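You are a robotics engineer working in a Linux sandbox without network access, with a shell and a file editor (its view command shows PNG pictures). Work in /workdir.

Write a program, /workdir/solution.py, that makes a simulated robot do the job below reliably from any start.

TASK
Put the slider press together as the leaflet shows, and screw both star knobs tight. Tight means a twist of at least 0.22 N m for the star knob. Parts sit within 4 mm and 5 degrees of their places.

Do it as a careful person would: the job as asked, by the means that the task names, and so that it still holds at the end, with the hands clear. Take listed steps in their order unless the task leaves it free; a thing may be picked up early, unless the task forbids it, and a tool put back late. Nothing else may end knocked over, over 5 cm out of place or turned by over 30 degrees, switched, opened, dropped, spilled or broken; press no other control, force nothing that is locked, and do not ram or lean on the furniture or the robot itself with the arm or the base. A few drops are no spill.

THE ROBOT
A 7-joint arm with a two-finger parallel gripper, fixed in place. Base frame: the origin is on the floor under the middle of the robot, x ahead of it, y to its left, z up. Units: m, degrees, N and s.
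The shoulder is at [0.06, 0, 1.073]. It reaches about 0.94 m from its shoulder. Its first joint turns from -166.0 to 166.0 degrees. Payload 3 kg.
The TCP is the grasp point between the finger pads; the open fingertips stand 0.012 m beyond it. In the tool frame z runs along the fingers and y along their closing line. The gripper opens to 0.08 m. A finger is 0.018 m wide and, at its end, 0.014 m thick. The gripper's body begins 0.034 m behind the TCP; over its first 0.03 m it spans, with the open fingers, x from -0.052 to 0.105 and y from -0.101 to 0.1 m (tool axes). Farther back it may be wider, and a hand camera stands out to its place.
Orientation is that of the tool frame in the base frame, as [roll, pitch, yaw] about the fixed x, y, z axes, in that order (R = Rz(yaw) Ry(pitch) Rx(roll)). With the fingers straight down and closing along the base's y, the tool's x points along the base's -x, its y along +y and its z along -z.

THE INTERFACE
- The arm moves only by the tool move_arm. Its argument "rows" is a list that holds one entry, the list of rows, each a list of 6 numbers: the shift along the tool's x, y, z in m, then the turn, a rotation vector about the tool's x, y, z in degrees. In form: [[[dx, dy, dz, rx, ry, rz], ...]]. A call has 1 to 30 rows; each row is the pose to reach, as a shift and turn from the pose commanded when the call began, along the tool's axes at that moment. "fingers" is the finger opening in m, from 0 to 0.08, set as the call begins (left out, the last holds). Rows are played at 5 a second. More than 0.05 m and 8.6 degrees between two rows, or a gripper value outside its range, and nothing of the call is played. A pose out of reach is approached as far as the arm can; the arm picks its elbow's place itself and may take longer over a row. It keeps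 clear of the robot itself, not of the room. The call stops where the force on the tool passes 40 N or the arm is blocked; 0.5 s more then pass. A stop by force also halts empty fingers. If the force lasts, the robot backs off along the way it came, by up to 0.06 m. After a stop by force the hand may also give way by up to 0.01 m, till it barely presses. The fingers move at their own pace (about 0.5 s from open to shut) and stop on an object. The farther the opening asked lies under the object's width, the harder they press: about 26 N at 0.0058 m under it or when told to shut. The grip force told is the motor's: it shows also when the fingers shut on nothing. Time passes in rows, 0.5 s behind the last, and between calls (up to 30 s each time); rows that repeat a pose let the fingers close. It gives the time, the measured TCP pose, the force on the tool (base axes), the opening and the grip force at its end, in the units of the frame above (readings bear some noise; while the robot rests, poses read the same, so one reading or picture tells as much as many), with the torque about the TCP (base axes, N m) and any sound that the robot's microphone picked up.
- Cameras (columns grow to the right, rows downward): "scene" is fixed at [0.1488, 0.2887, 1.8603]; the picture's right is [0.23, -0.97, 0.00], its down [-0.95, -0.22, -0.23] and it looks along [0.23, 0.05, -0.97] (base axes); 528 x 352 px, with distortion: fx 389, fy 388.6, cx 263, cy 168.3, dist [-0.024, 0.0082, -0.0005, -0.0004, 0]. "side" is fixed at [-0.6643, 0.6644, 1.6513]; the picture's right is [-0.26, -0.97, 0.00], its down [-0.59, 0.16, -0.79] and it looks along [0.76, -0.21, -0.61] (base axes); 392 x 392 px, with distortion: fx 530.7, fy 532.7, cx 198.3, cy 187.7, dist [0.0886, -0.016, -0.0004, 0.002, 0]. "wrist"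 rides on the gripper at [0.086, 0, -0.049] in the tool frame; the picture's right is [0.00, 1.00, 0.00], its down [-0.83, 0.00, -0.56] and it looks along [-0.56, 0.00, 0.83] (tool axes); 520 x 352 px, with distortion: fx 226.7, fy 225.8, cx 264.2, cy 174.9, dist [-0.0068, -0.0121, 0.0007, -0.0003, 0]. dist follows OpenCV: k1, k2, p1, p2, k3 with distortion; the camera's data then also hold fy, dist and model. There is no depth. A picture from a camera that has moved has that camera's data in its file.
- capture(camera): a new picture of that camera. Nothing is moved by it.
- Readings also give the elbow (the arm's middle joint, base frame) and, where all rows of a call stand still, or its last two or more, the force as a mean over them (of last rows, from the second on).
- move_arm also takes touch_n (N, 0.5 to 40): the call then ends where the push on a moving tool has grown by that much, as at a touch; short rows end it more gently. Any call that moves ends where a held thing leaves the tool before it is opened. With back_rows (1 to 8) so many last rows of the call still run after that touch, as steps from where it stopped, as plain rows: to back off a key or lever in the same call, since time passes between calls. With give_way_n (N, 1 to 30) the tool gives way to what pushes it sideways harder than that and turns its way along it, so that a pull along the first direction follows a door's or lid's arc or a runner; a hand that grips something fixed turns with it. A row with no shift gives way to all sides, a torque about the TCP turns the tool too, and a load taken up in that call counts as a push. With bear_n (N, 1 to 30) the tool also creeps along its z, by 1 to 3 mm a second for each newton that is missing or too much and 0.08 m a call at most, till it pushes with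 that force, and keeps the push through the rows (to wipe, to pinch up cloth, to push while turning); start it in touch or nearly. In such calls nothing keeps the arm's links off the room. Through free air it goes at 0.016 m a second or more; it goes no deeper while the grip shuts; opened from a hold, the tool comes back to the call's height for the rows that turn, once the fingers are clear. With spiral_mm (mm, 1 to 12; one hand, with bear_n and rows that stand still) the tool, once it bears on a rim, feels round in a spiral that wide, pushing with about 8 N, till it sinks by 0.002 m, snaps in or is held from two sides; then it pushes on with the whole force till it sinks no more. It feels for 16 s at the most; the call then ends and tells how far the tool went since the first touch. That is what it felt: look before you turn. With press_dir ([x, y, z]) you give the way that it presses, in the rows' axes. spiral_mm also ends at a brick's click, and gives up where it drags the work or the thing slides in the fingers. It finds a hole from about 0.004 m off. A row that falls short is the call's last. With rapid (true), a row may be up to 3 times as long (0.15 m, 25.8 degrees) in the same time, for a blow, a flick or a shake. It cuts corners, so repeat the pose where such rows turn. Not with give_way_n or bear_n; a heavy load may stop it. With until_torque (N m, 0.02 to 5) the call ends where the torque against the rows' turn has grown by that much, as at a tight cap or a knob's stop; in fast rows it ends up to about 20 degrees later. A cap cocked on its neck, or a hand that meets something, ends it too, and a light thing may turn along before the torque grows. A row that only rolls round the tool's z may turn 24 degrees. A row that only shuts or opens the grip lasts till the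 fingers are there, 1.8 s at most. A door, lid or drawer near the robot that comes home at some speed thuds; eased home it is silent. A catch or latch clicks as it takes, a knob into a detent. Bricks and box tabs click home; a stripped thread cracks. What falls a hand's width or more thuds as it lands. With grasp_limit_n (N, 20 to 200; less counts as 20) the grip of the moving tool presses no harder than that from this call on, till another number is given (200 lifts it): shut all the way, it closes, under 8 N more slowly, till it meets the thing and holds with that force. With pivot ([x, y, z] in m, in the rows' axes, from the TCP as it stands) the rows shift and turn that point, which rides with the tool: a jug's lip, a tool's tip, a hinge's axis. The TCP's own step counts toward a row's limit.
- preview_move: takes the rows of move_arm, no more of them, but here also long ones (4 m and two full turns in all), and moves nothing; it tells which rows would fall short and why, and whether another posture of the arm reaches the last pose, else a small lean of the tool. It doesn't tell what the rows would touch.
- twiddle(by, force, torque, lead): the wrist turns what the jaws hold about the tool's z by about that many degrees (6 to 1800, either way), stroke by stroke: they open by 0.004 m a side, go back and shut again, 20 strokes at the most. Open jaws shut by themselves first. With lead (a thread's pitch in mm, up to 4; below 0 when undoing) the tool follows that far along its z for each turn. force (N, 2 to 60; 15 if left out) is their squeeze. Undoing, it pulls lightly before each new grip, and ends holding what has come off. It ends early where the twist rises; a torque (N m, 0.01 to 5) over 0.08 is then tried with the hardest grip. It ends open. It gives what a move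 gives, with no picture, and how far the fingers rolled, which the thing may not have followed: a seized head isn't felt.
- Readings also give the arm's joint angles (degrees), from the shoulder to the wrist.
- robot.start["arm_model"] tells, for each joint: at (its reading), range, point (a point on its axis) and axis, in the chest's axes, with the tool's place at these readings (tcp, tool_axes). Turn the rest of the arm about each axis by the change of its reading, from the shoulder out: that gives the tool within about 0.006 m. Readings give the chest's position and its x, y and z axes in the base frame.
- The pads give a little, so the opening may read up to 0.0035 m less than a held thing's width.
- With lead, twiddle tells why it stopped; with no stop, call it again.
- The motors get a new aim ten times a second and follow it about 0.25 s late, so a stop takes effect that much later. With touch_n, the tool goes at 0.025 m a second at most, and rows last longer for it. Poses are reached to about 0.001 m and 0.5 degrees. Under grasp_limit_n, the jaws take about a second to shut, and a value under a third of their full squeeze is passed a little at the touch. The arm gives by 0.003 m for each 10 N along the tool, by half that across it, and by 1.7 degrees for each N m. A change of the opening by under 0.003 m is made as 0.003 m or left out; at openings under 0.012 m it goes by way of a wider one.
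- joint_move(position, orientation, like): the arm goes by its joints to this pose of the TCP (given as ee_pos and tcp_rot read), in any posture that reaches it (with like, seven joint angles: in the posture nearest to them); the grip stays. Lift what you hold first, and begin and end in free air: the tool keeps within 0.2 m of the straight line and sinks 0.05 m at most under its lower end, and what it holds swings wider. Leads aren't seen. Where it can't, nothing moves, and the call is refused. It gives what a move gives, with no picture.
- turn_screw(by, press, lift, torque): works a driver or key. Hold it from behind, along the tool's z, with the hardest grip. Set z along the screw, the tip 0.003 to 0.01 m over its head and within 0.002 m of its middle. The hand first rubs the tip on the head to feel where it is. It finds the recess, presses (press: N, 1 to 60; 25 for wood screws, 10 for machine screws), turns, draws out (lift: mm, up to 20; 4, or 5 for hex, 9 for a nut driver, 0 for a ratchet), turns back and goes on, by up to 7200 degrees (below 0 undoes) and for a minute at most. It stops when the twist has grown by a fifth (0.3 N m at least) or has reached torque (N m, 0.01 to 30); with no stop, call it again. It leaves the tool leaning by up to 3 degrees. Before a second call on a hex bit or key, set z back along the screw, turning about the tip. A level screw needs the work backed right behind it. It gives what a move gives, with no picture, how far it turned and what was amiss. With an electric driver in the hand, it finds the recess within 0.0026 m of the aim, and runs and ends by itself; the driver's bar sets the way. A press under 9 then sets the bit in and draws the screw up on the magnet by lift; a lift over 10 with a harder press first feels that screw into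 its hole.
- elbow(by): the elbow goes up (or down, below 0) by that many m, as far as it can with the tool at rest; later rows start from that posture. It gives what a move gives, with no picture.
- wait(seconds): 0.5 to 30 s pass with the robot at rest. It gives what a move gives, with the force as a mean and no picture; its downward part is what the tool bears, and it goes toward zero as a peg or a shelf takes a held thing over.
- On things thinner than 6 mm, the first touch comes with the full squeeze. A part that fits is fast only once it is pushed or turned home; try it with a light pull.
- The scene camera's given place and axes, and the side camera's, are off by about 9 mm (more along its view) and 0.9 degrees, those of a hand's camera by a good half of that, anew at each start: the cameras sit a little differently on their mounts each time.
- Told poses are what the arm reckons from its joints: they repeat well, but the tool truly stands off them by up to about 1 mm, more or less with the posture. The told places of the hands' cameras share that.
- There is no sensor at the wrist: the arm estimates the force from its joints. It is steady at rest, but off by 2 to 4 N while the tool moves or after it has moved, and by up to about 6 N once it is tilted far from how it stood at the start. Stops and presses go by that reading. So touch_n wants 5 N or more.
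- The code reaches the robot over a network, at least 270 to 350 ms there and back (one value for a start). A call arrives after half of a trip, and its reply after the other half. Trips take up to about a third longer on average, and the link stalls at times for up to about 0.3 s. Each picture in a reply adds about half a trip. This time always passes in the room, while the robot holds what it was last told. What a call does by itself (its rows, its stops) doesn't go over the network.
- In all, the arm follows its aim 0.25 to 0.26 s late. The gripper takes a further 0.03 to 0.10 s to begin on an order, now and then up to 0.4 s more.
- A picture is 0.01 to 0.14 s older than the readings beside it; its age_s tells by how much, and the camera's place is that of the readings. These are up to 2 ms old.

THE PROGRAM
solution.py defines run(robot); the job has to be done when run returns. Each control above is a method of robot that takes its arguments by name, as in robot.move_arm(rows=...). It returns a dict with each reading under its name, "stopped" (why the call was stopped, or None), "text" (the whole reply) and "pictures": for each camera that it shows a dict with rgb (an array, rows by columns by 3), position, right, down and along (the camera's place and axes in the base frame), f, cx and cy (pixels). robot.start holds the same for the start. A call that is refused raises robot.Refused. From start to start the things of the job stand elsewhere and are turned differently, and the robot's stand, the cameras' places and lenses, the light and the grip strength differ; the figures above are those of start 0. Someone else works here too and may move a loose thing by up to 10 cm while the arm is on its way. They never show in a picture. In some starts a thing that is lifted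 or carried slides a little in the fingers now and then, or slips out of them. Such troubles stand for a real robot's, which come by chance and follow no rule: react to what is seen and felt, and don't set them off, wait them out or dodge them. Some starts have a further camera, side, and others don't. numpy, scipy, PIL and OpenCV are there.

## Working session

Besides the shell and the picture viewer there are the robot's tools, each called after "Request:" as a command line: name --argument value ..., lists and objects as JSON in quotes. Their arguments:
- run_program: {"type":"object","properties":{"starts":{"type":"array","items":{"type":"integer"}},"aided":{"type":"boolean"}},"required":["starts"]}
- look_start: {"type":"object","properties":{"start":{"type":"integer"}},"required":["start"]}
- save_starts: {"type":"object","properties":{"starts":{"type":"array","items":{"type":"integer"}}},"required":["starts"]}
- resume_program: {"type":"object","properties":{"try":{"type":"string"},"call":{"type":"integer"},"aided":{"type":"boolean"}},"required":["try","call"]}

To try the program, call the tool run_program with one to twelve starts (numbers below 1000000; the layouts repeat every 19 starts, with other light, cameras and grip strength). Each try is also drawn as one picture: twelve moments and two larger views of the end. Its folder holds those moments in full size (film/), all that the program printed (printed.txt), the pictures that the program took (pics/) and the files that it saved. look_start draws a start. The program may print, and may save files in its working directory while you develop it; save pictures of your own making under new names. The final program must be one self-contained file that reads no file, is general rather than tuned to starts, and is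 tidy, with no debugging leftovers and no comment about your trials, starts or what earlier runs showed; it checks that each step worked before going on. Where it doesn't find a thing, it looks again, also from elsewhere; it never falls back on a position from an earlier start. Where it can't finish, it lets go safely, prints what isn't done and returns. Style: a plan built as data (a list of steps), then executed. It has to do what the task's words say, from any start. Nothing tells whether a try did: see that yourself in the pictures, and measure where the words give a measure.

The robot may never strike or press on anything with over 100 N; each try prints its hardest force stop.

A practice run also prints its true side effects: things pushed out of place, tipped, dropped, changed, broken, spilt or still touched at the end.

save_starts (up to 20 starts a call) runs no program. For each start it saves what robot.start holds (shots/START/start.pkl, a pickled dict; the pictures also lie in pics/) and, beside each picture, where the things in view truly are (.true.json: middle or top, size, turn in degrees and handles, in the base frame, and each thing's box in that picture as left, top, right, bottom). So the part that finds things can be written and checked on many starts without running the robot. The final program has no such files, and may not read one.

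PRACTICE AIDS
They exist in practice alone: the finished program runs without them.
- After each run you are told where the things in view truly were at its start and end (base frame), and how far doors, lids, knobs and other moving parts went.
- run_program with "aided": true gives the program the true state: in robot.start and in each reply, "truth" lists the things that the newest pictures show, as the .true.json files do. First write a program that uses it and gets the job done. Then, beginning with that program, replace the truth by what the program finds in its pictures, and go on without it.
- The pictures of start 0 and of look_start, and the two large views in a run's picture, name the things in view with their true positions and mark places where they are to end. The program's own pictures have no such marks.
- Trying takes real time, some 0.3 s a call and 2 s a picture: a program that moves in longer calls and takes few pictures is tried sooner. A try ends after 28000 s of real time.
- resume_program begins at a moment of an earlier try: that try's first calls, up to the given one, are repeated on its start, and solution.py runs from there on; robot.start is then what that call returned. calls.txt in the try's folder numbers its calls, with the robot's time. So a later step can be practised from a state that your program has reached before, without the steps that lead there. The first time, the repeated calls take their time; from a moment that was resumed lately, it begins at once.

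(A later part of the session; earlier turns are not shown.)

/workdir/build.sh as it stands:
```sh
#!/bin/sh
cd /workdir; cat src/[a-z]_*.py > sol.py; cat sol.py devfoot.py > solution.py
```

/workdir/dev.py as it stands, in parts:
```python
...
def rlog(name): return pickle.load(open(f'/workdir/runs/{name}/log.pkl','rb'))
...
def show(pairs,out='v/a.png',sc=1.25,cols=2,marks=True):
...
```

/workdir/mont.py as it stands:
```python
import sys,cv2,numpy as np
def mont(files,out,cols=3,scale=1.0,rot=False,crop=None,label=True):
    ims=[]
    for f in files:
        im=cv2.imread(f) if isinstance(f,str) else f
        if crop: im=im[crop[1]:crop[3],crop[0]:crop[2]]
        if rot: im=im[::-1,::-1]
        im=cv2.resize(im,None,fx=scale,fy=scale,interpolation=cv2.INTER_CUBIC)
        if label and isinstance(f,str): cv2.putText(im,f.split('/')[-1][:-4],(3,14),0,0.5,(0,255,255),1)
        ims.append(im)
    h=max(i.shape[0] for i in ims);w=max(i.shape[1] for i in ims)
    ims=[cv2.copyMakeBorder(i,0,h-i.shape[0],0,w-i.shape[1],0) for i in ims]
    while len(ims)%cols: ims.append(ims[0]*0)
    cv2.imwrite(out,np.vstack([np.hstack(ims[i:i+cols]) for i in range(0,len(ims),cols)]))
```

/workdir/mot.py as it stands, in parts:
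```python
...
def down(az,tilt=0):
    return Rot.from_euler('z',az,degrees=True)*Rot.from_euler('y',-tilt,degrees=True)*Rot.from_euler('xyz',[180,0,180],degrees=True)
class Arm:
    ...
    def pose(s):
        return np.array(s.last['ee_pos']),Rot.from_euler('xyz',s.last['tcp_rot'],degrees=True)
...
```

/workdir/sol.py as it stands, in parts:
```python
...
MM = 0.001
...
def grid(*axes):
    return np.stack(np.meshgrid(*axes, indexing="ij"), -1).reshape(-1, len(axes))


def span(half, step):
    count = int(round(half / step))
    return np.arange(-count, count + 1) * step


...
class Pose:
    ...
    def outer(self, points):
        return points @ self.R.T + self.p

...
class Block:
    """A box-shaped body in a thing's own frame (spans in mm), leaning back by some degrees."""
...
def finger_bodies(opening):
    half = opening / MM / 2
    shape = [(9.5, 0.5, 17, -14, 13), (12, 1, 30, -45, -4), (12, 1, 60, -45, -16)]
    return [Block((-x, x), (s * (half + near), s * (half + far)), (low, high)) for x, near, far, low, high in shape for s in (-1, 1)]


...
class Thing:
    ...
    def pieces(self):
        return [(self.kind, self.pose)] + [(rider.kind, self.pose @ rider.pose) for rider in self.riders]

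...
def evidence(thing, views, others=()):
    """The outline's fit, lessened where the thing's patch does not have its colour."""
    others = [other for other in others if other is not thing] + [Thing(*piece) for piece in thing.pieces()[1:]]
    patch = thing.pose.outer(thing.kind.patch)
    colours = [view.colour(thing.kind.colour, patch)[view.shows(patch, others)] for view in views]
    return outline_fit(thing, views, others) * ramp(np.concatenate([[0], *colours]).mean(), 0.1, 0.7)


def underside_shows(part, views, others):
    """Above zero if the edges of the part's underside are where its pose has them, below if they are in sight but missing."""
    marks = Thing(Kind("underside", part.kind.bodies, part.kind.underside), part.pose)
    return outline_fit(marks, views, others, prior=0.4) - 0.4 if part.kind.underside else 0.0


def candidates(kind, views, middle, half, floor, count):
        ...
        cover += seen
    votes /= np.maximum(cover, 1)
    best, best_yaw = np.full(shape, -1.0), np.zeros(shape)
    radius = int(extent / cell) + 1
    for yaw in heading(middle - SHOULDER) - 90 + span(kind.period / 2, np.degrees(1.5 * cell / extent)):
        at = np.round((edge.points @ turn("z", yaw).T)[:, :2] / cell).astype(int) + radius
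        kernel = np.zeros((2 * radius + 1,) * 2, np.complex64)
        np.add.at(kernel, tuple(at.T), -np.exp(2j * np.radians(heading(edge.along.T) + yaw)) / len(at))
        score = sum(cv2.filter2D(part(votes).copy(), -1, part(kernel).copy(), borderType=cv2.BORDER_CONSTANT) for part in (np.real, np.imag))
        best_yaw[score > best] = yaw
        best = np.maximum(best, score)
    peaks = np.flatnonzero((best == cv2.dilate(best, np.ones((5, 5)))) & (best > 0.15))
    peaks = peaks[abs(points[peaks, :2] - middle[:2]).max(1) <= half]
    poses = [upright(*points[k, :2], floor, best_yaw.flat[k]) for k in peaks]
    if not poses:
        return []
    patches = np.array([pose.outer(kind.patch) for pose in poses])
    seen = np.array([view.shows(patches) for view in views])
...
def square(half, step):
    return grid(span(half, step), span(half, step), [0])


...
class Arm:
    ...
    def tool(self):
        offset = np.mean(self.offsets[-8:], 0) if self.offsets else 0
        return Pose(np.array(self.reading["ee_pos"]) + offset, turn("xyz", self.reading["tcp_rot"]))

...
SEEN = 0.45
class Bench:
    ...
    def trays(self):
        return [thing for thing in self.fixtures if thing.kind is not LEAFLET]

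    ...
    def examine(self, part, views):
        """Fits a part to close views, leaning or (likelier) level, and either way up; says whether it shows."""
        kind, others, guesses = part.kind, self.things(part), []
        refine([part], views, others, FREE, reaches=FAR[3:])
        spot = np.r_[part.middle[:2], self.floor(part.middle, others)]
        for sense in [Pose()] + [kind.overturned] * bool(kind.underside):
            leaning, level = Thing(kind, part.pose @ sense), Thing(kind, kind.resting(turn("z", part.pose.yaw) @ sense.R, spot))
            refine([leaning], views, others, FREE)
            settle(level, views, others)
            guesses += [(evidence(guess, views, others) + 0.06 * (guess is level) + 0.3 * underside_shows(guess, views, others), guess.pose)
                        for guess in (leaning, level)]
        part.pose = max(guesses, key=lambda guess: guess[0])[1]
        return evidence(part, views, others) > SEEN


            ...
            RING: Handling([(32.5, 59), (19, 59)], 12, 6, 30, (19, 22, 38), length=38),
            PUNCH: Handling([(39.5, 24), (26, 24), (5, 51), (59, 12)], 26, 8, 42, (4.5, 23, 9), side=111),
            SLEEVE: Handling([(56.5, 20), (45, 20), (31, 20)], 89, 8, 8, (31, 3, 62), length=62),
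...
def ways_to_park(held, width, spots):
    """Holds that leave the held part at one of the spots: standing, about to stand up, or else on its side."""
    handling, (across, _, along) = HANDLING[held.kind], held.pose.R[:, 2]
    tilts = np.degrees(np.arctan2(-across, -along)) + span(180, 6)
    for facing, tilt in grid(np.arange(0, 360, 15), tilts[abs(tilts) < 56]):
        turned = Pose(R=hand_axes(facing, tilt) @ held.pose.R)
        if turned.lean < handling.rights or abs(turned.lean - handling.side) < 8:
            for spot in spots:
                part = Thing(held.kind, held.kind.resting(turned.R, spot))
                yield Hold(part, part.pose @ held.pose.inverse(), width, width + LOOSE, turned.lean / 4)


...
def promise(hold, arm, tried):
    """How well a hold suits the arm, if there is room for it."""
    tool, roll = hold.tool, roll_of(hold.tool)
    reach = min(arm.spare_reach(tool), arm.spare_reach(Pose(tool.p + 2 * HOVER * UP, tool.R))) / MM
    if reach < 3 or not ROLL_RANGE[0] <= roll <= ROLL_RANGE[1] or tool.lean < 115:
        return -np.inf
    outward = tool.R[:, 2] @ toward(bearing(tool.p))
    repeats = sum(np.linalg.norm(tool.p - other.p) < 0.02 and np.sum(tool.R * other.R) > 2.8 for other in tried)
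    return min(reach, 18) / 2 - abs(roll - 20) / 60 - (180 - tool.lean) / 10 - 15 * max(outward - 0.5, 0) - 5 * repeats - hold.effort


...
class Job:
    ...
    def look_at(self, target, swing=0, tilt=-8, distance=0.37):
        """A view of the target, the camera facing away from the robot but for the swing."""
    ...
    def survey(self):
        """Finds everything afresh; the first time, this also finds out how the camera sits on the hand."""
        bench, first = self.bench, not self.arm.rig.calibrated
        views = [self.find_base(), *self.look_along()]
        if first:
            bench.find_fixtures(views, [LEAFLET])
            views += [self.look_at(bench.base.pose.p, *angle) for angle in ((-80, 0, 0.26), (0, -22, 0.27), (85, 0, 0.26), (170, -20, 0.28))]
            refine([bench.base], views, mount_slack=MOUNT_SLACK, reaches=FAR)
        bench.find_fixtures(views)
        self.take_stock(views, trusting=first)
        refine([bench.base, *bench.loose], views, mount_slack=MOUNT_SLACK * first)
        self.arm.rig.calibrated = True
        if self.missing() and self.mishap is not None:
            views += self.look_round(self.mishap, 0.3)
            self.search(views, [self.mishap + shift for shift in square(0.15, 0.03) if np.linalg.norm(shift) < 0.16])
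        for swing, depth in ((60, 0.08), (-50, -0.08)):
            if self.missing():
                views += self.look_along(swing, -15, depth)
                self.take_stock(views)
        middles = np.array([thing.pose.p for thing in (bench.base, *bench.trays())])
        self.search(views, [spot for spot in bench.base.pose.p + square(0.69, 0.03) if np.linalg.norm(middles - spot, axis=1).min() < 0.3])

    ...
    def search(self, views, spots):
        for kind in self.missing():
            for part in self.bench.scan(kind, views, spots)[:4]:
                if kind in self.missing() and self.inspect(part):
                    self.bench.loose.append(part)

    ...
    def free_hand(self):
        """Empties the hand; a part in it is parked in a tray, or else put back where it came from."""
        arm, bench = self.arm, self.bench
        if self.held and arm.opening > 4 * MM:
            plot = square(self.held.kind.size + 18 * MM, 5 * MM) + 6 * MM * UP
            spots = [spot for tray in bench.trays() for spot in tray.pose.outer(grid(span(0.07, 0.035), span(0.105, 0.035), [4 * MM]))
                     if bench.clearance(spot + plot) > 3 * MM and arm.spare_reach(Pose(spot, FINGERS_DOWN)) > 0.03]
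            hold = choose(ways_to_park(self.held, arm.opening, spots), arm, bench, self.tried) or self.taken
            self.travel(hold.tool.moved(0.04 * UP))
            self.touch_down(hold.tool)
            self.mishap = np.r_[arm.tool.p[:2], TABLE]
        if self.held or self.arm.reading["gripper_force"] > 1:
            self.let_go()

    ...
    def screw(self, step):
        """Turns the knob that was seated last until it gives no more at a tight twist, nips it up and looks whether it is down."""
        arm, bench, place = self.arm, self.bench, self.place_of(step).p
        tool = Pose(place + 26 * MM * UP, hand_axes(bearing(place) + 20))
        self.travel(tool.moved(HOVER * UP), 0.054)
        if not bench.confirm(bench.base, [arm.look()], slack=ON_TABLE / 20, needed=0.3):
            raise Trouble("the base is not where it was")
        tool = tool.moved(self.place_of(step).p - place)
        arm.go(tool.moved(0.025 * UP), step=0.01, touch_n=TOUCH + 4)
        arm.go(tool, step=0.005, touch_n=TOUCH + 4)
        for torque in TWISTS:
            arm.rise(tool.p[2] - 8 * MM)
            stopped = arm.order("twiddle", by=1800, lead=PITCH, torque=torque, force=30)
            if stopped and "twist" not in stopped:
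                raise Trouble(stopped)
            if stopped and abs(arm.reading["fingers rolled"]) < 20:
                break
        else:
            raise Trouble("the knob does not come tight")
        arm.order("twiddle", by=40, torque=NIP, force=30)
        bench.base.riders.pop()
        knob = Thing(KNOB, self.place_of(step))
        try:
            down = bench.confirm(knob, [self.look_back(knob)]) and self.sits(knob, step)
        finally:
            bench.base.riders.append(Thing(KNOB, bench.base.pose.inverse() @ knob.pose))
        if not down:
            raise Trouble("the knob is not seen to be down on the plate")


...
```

```bash
cd /workdir; cat dev.py | head -60; ls runs/030_start39/film; ls runs/030_start39/pics | wc -l; ls runs/030_start39/pics | sed -n '395,460p' | tr '\n' ' '
```

```text
import pickle,sys,cv2,json,numpy as np
from mont import mont
np.set_printoptions(precision=2,suppress=True,linewidth=170)
def log(s): return pickle.load(open('/workdir/runs/%s_start%d/log.pkl'%('010' if s<10 else '011',s),'rb'))
def start(s): return pickle.load(open(f'/workdir/shots/{s}/start.pkl','rb'))
def truth(s):
    import glob
    out=[]
    for f in glob.glob(f'/workdir/shots/{s}/pics/*.true.json'):
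        for t in json.load(open(f))['things']:
            if not any(o['name']==t['name'] and np.allclose(o['centre'],t['centre'],atol=.003) for o in out): out.append(t)
    return out
import sol as S
from sol import *
KINDS={'press base':BASE,'floor disc':DISC,'mould ring':RING,'patty punch':PUNCH,'spacer sleeve':SLEEVE,'pressure plate':PLATE}
def tool(l): return Pose(np.array(l['ee']),turn('xyz',l['rot']))
def views(L,mount=None):
    rig=Rig(mount or Pose());return [View(l['pic'],tool(l),l['w'],rig) for l in L]
def true_things(s): return [Thing(KINDS[t['name']],upright(*t['centre'][:2],t['foot_top_z'][0],t['yaw'])) for t in truth(s) if t['name'] in KINDS]
def mvec(m): return np.r_[m.p*1000,np.degrees(Rotation.from_matrix(m.R).as_rotvec())]
def draw(v,things,sc=3,box=None,gain=1.3,rot=True):
    im=cv2.resize((255*(v.rgb[...,::-1]/255)**(1/gain)).astype(np.uint8),None,fx=sc,fy=sc,interpolation=cv2.INTER_CUBIC)
    for t in things:
        P,n=t.outline(v,things)
        for u in v.project(P): cv2.circle(im,tuple(int(x) for x in ((u+.5)*sc-.5)*16),14,(0,255,0),-1,cv2.LINE_AA,4)
    if box is not None:
        c,h=box;u=(v.project(np.array(c))*sc).astype(int);h*=sc
        im=cv2.copyMakeBorder(im,2000,2000,2000,2000,0);u=np.clip(u,-1000,3000)+2000;im=im[u[1]-h:u[1]+h,u[0]-h:u[0]+h]
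    return im[::-1,::-1].copy() if rot else im
def cal(s):
    M=pickle.load(open('/workdir/cal.pkl','rb'));KN={k.name:k for k in KINDS.values()}
    return views(log(s),Pose(M[s][0],M[s][1])),[Thing(KN[n],Pose(p,R)) for n,p,R in M[s][2]]
ALLK={k.name:k for k in (BASE,DISC,RING,PUNCH,SLEEVE,PLATE,KNOB,GREY_TRAY,TEAL_TRAY,LEAFLET)}
def undump(d): return d and Thing(ALLK[d[0]],Pose(d[1].copy(),d[2].copy()),[undump(r) for r in d[3]])
def rlog(name): return pickle.load(open(f'/workdir/runs/{name}/log.pkl','rb'))
def lview(l):
    rig=Rig(Pose(*l['mount']),list(l['tints']));v=View(l['pic'],tool(l),l['w'],rig)
    T=[undump(d) for d in l['things']];h=undump(l['held'])
    if h: h.pose=v.tool@h.pose
    return v,T,h
def sheetof(name,sel,out,sc=1,cols=3,marks=True):
    L=[l for l in rlog(name) if sel(l)];ims=[]
    for l in L:
        v,T,h=lview(l);im=draw(v,(T+([h] if h else [])) if marks else [],sc)
        cv2.putText(im,'%d %s'%(l['n'],l['tag'][:30]),(4,16),0,.5,(0,255,255),1);ims.append(im)
    while len(ims)%cols: ims.append(0*ims[0])
    cv2.imwrite(out,np.vstack([np.hstack(ims[i:i+cols]) for i in range(0,len(ims),cols)]))
def show(pairs,out='v/a.png',sc=1.25,cols=2,marks=True):
    ims=[];cache={}
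    for name,n in pairs:
        L=cache.setdefault(name,None) or rlog(name);cache[name]=L
        l=[l for l in L if l['n']>=n][0]
        v,T,h=lview(l);im=draw(v,(T+([h] if h else [])) if marks else [],2);im=cv2.resize(im,None,fx=sc/2,fy=sc/2,interpolation=cv2.INTER_AREA)
        cv2.putText(im,'%s #%d %s'%(name,l['n'],l['tag'][:24]),(4,16),0,.5,(0,255,255),1);ims.append(im)
    while len(ims)%cols: ims.append(0*ims[0])
    cv2.imwrite(out,np.vstack([np.hstack(ims[i:i+cols]) for i in range(0,len(ims),cols)]))
00_0s.png
01_79s.png
02_131s.png
03_207s.png
04_382s.png
05_626s.png
06_1014s.png
07_1276s.png
08_1593s.png
09_1998s.png
10_2483s.png
11_2930s.png
816
430_wrist.json 430_wrist.png 432_wrist.json 432_wrist.png 434_wrist.json 434_wrist.png 442_wrist.json 442_wrist.png 444_wrist.json 444_wrist.png 446_wrist.json 446_wrist.png 448_wrist.json 448_wrist.png 450_wrist.json 450_wrist.png 452_wrist.json 452_wrist.png 454_wrist.json 454_wrist.png 456_wrist.json 456_wrist.png 458_wrist.json 458_wrist.png 461_wrist.json 461_wrist.png 472_wrist.json 472_wrist.png 474_wrist.json 474_wrist.png 476_wrist.json 476_wrist.png 478_wrist.json 478_wrist.png 480_wrist.json 480_wrist.png 482_wrist.json 482_wrist.png 485_wrist.json 485_wrist.png 487_wrist.json 487_wrist.png 489_wrist.json 489_wrist.png 492_wrist.json 492_wrist.png 494_wrist.json 494_wrist.png 496_wrist.json 496_wrist.png 503_wrist.json 503_wrist.png 514_wrist.json 514_wrist.png 516_wrist.json 516_wrist.png 518_wrist.json 518_wrist.png 520_wrist.json 520_wrist.png 522_wrist.json 522_wrist.png 524_wrist.json 524_wrist.png 527_wrist.json 527_wrist.png 
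```

View /workdir/runs/030_start39/film.png

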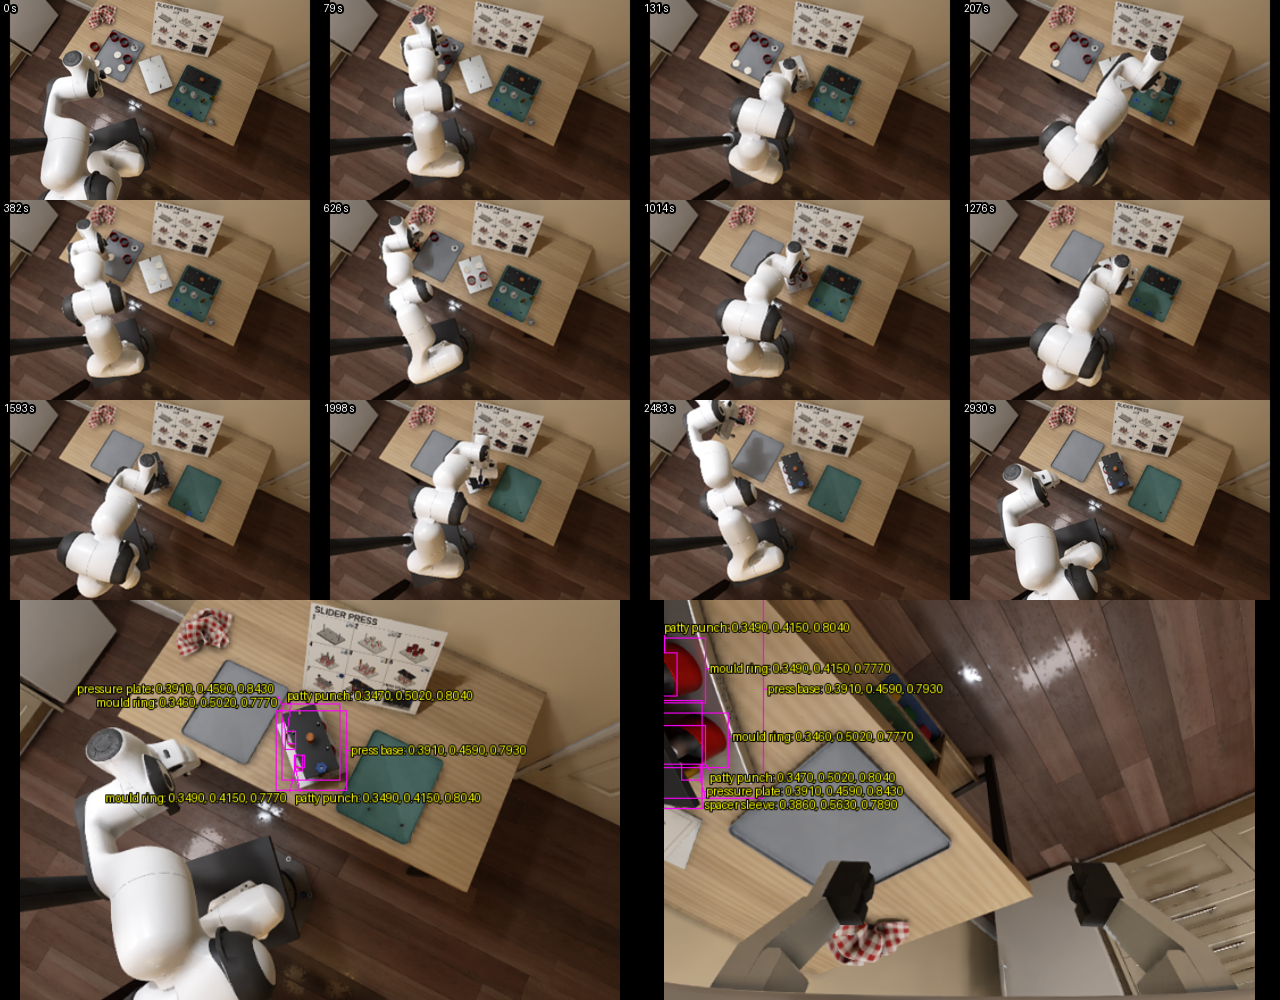

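```bash
cd /workdir; sed -n '834p' runs/030_start39/trace.txt | cut -c200-500; python3 - <<'E'
import dev
L=dev.rlog('030_start39')
ns=[l['n'] for l in L if 631<l['n']<660]
print(ns)
dev.show([('030_start39',n) for n in (ns[0],ns[2],ns[3],ns[6],ns[7],ns[8])],sc=1.2,cols=2,marks=False)
E
```

```text
.0, 8.0, 25.0, 140.0, -6.0, 33.0, -26.0]  {'heard': 'thud'}
[634, 636, 638, 640, 642, 644, 646, 648, 650, 652, 654, 656, 658]
```

View /workdir/v/a.png

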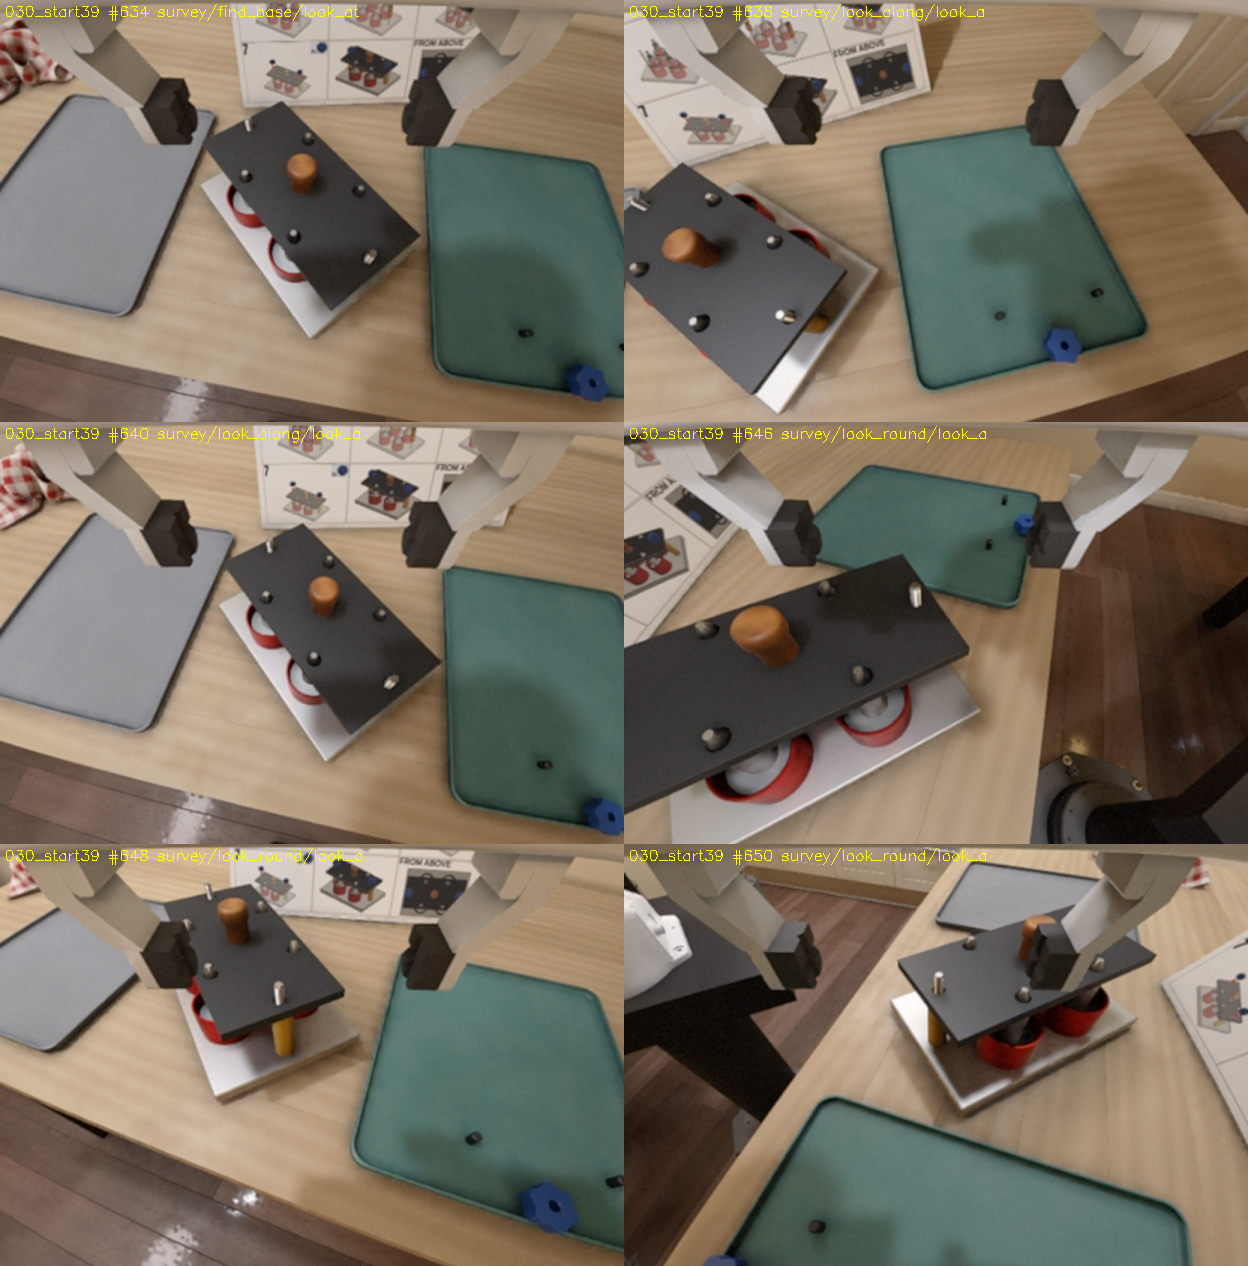

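```bash
cd /workdir; mkdir -p old/src6; cp src/*.py old/src6/; python3 - <<'E'
import re
def sub(f,a,b):
    s=open(f).read();assert s.count(a)==1,(f,a,s.count(a));open(f,'w').write(s.replace(a,b))
sub('src/e_job.py','(4.5, 23, 9), side=111','(4.5, 23, 11), side=111')
sub('src/e_job.py','abs(turned.lean - handling.side) < 8:','82 < turned.lean < handling.side + 8:')
sub('src/d_bench.py','''        return evidence(part, views, others) > SEEN''','''        return evidence(part, views, others) > SEEN and not self.echoes(part)

    def echoes(self, part):
        """Whether the part is right over a seated one of its kind, and so is only that one seen again."""
        seated = [pose.outer(kind.middle) for kind, pose in self.base.pieces() if kind is part.kind]
        return any(np.hypot(*(middle - part.middle)[:2]) < 8 * MM for middle in seated)''')
E
./build.sh; cp sol.py solution.py
python3 - <<'E'
import ast,re,collections
src=open('/workdir/sol.py').read()
t=ast.parse(src)
names=collections.Counter(re.findall(r'[A-Za-z_][A-Za-z_0-9]*',src))
defs=set()
for n in ast.walk(t):
    if isinstance(n,(ast.FunctionDef,ast.ClassDef)): defs.add(n.name)
    if isinstance(n,ast.Name) and isinstance(n.ctx,ast.Store): defs.add(n.id)
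    if isinstance(n,ast.alias): defs.add(n.asname or n.name)
    if isinstance(n,ast.arg): defs.add(n.arg)
print('once:',[d for d in defs if names[d]==1])
# unused locals/args
for f in ast.walk(t):
    if isinstance(f,ast.FunctionDef):
        st={n.id for n in ast.walk(f) if isinstance(n,ast.Name) and isinstance(n.ctx,ast.Store)}|{a.arg for a in f.args.args}
        ld={n.id for n in ast.walk(f) if isinstance(n,ast.Name) and isinstance(n.ctx,ast.Load)}
        u=st-ld-{'_','self'}
        if u: print(f.name,u)
L=src.split('\n')
print(len(L),[(i+1,len(l)) for i,l in enumerate(L) if len(l)>130])
E
```

```text
once: ['run', '__matmul__']
edge {'eye'}
1313 [(248, 133), (508, 141), (848, 140), (978, 133), (1096, 141), (1110, 139), (1219, 134), (1278, 131)]
```

```bash
cd /workdir; python3 - <<'E'
def sub(f,a,b):
    s=open(f).read();assert s.count(a)==1,(f,a,s.count(a));open(f,'w').write(s.replace(a,b))
sub('src/a_model.py','''    return [Block((-x, x), (s * (half + near), s * (half + far)), (low, high)) for x, near, far, low, high in shape for s in (-1, 1)]''',
'''    return [Block((-x, x), (s * (half + near), s * (half + far)), (low, high))
            for x, near, far, low, high in shape for s in (-1, 1)]''')
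sub('src/b_view.py','''        score = sum(cv2.filter2D(part(votes).copy(), -1, part(kernel).copy(), borderType=cv2.BORDER_CONSTANT) for part in (np.real, np.imag))''',
'''        score = sum(cv2.filter2D(part(votes).copy(), -1, part(kernel).copy(), borderType=cv2.BORDER_CONSTANT)
                    for part in (np.real, np.imag))''')
sub('src/d_bench.py','''            guesses += [(evidence(guess, views, others) + 0.06 * (guess is level) + 0.3 * underside_shows(guess, views, others), guess.pose)
                        for guess in (leaning, level)]''',
'''            for guess, bonus in ((leaning, 0), (level, 0.06)):
                guesses.append((evidence(guess, views, others) + 0.3 * underside_shows(guess, views, others) + bonus, guess.pose))''')
sub('src/e_job.py','''    return min(reach, 18) / 2 - abs(roll - 20) / 60 - (180 - tool.lean) / 10 - 15 * max(outward - 0.5, 0) - 5 * repeats - hold.effort''',
'''    strain = abs(roll - 20) / 60 + (180 - tool.lean) / 10 + 15 * max(outward - 0.5, 0)
    return min(reach, 18) / 2 - strain - 5 * repeats - hold.effort''')
sub('src/e_job.py','''            views += [self.look_at(bench.base.pose.p, *angle) for angle in ((-80, 0, 0.26), (0, -22, 0.27), (85, 0, 0.26), (170, -20, 0.28))]''',
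'''            stances = (-80, 0, 0.26), (0, -22, 0.27), (85, 0, 0.26), (170, -20, 0.28)
            views += [self.look_at(bench.base.pose.p, *stance) for stance in stances]''')
sub('src/e_job.py','''        self.search(views, [spot for spot in bench.base.pose.p + square(0.69, 0.03) if np.linalg.norm(middles - spot, axis=1).min() < 0.3])''',
'''        spots = bench.base.pose.p + square(0.69, 0.03)
        self.search(views, [spot for spot in spots if np.linalg.norm(middles - spot, axis=1).min() < 0.3])''')
sub('src/e_job.py','''            spots = [spot for tray in bench.trays() for spot in tray.pose.outer(grid(span(0.07, 0.035), span(0.105, 0.035), [4 * MM]))
''','''            on_tray = grid(span(0.07, 0.035), span(0.105, 0.035), [4 * MM])
            spots = [spot for tray in bench.trays() for spot in tray.pose.outer(on_tray)
''')
sub('src/e_job.py','''"""Turns the knob that was seated last until it gives no more at a tight twist, nips it up and looks whether it is down."""''',
'''"""Turns the last seated knob until it gives no more at a tight twist, nips it up and looks whether it is down."""''')
E
./build.sh; cp sol.py solution.py; awk 'length>130{print FILENAME": "FNR": "length}' sol.py; python3 -c "import sol"; grep -n "open(\|pickle\|truth" solution.py; md5sum solution.py
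```

```text
443a32bd50247c87039252e897102b79  solution.py
```

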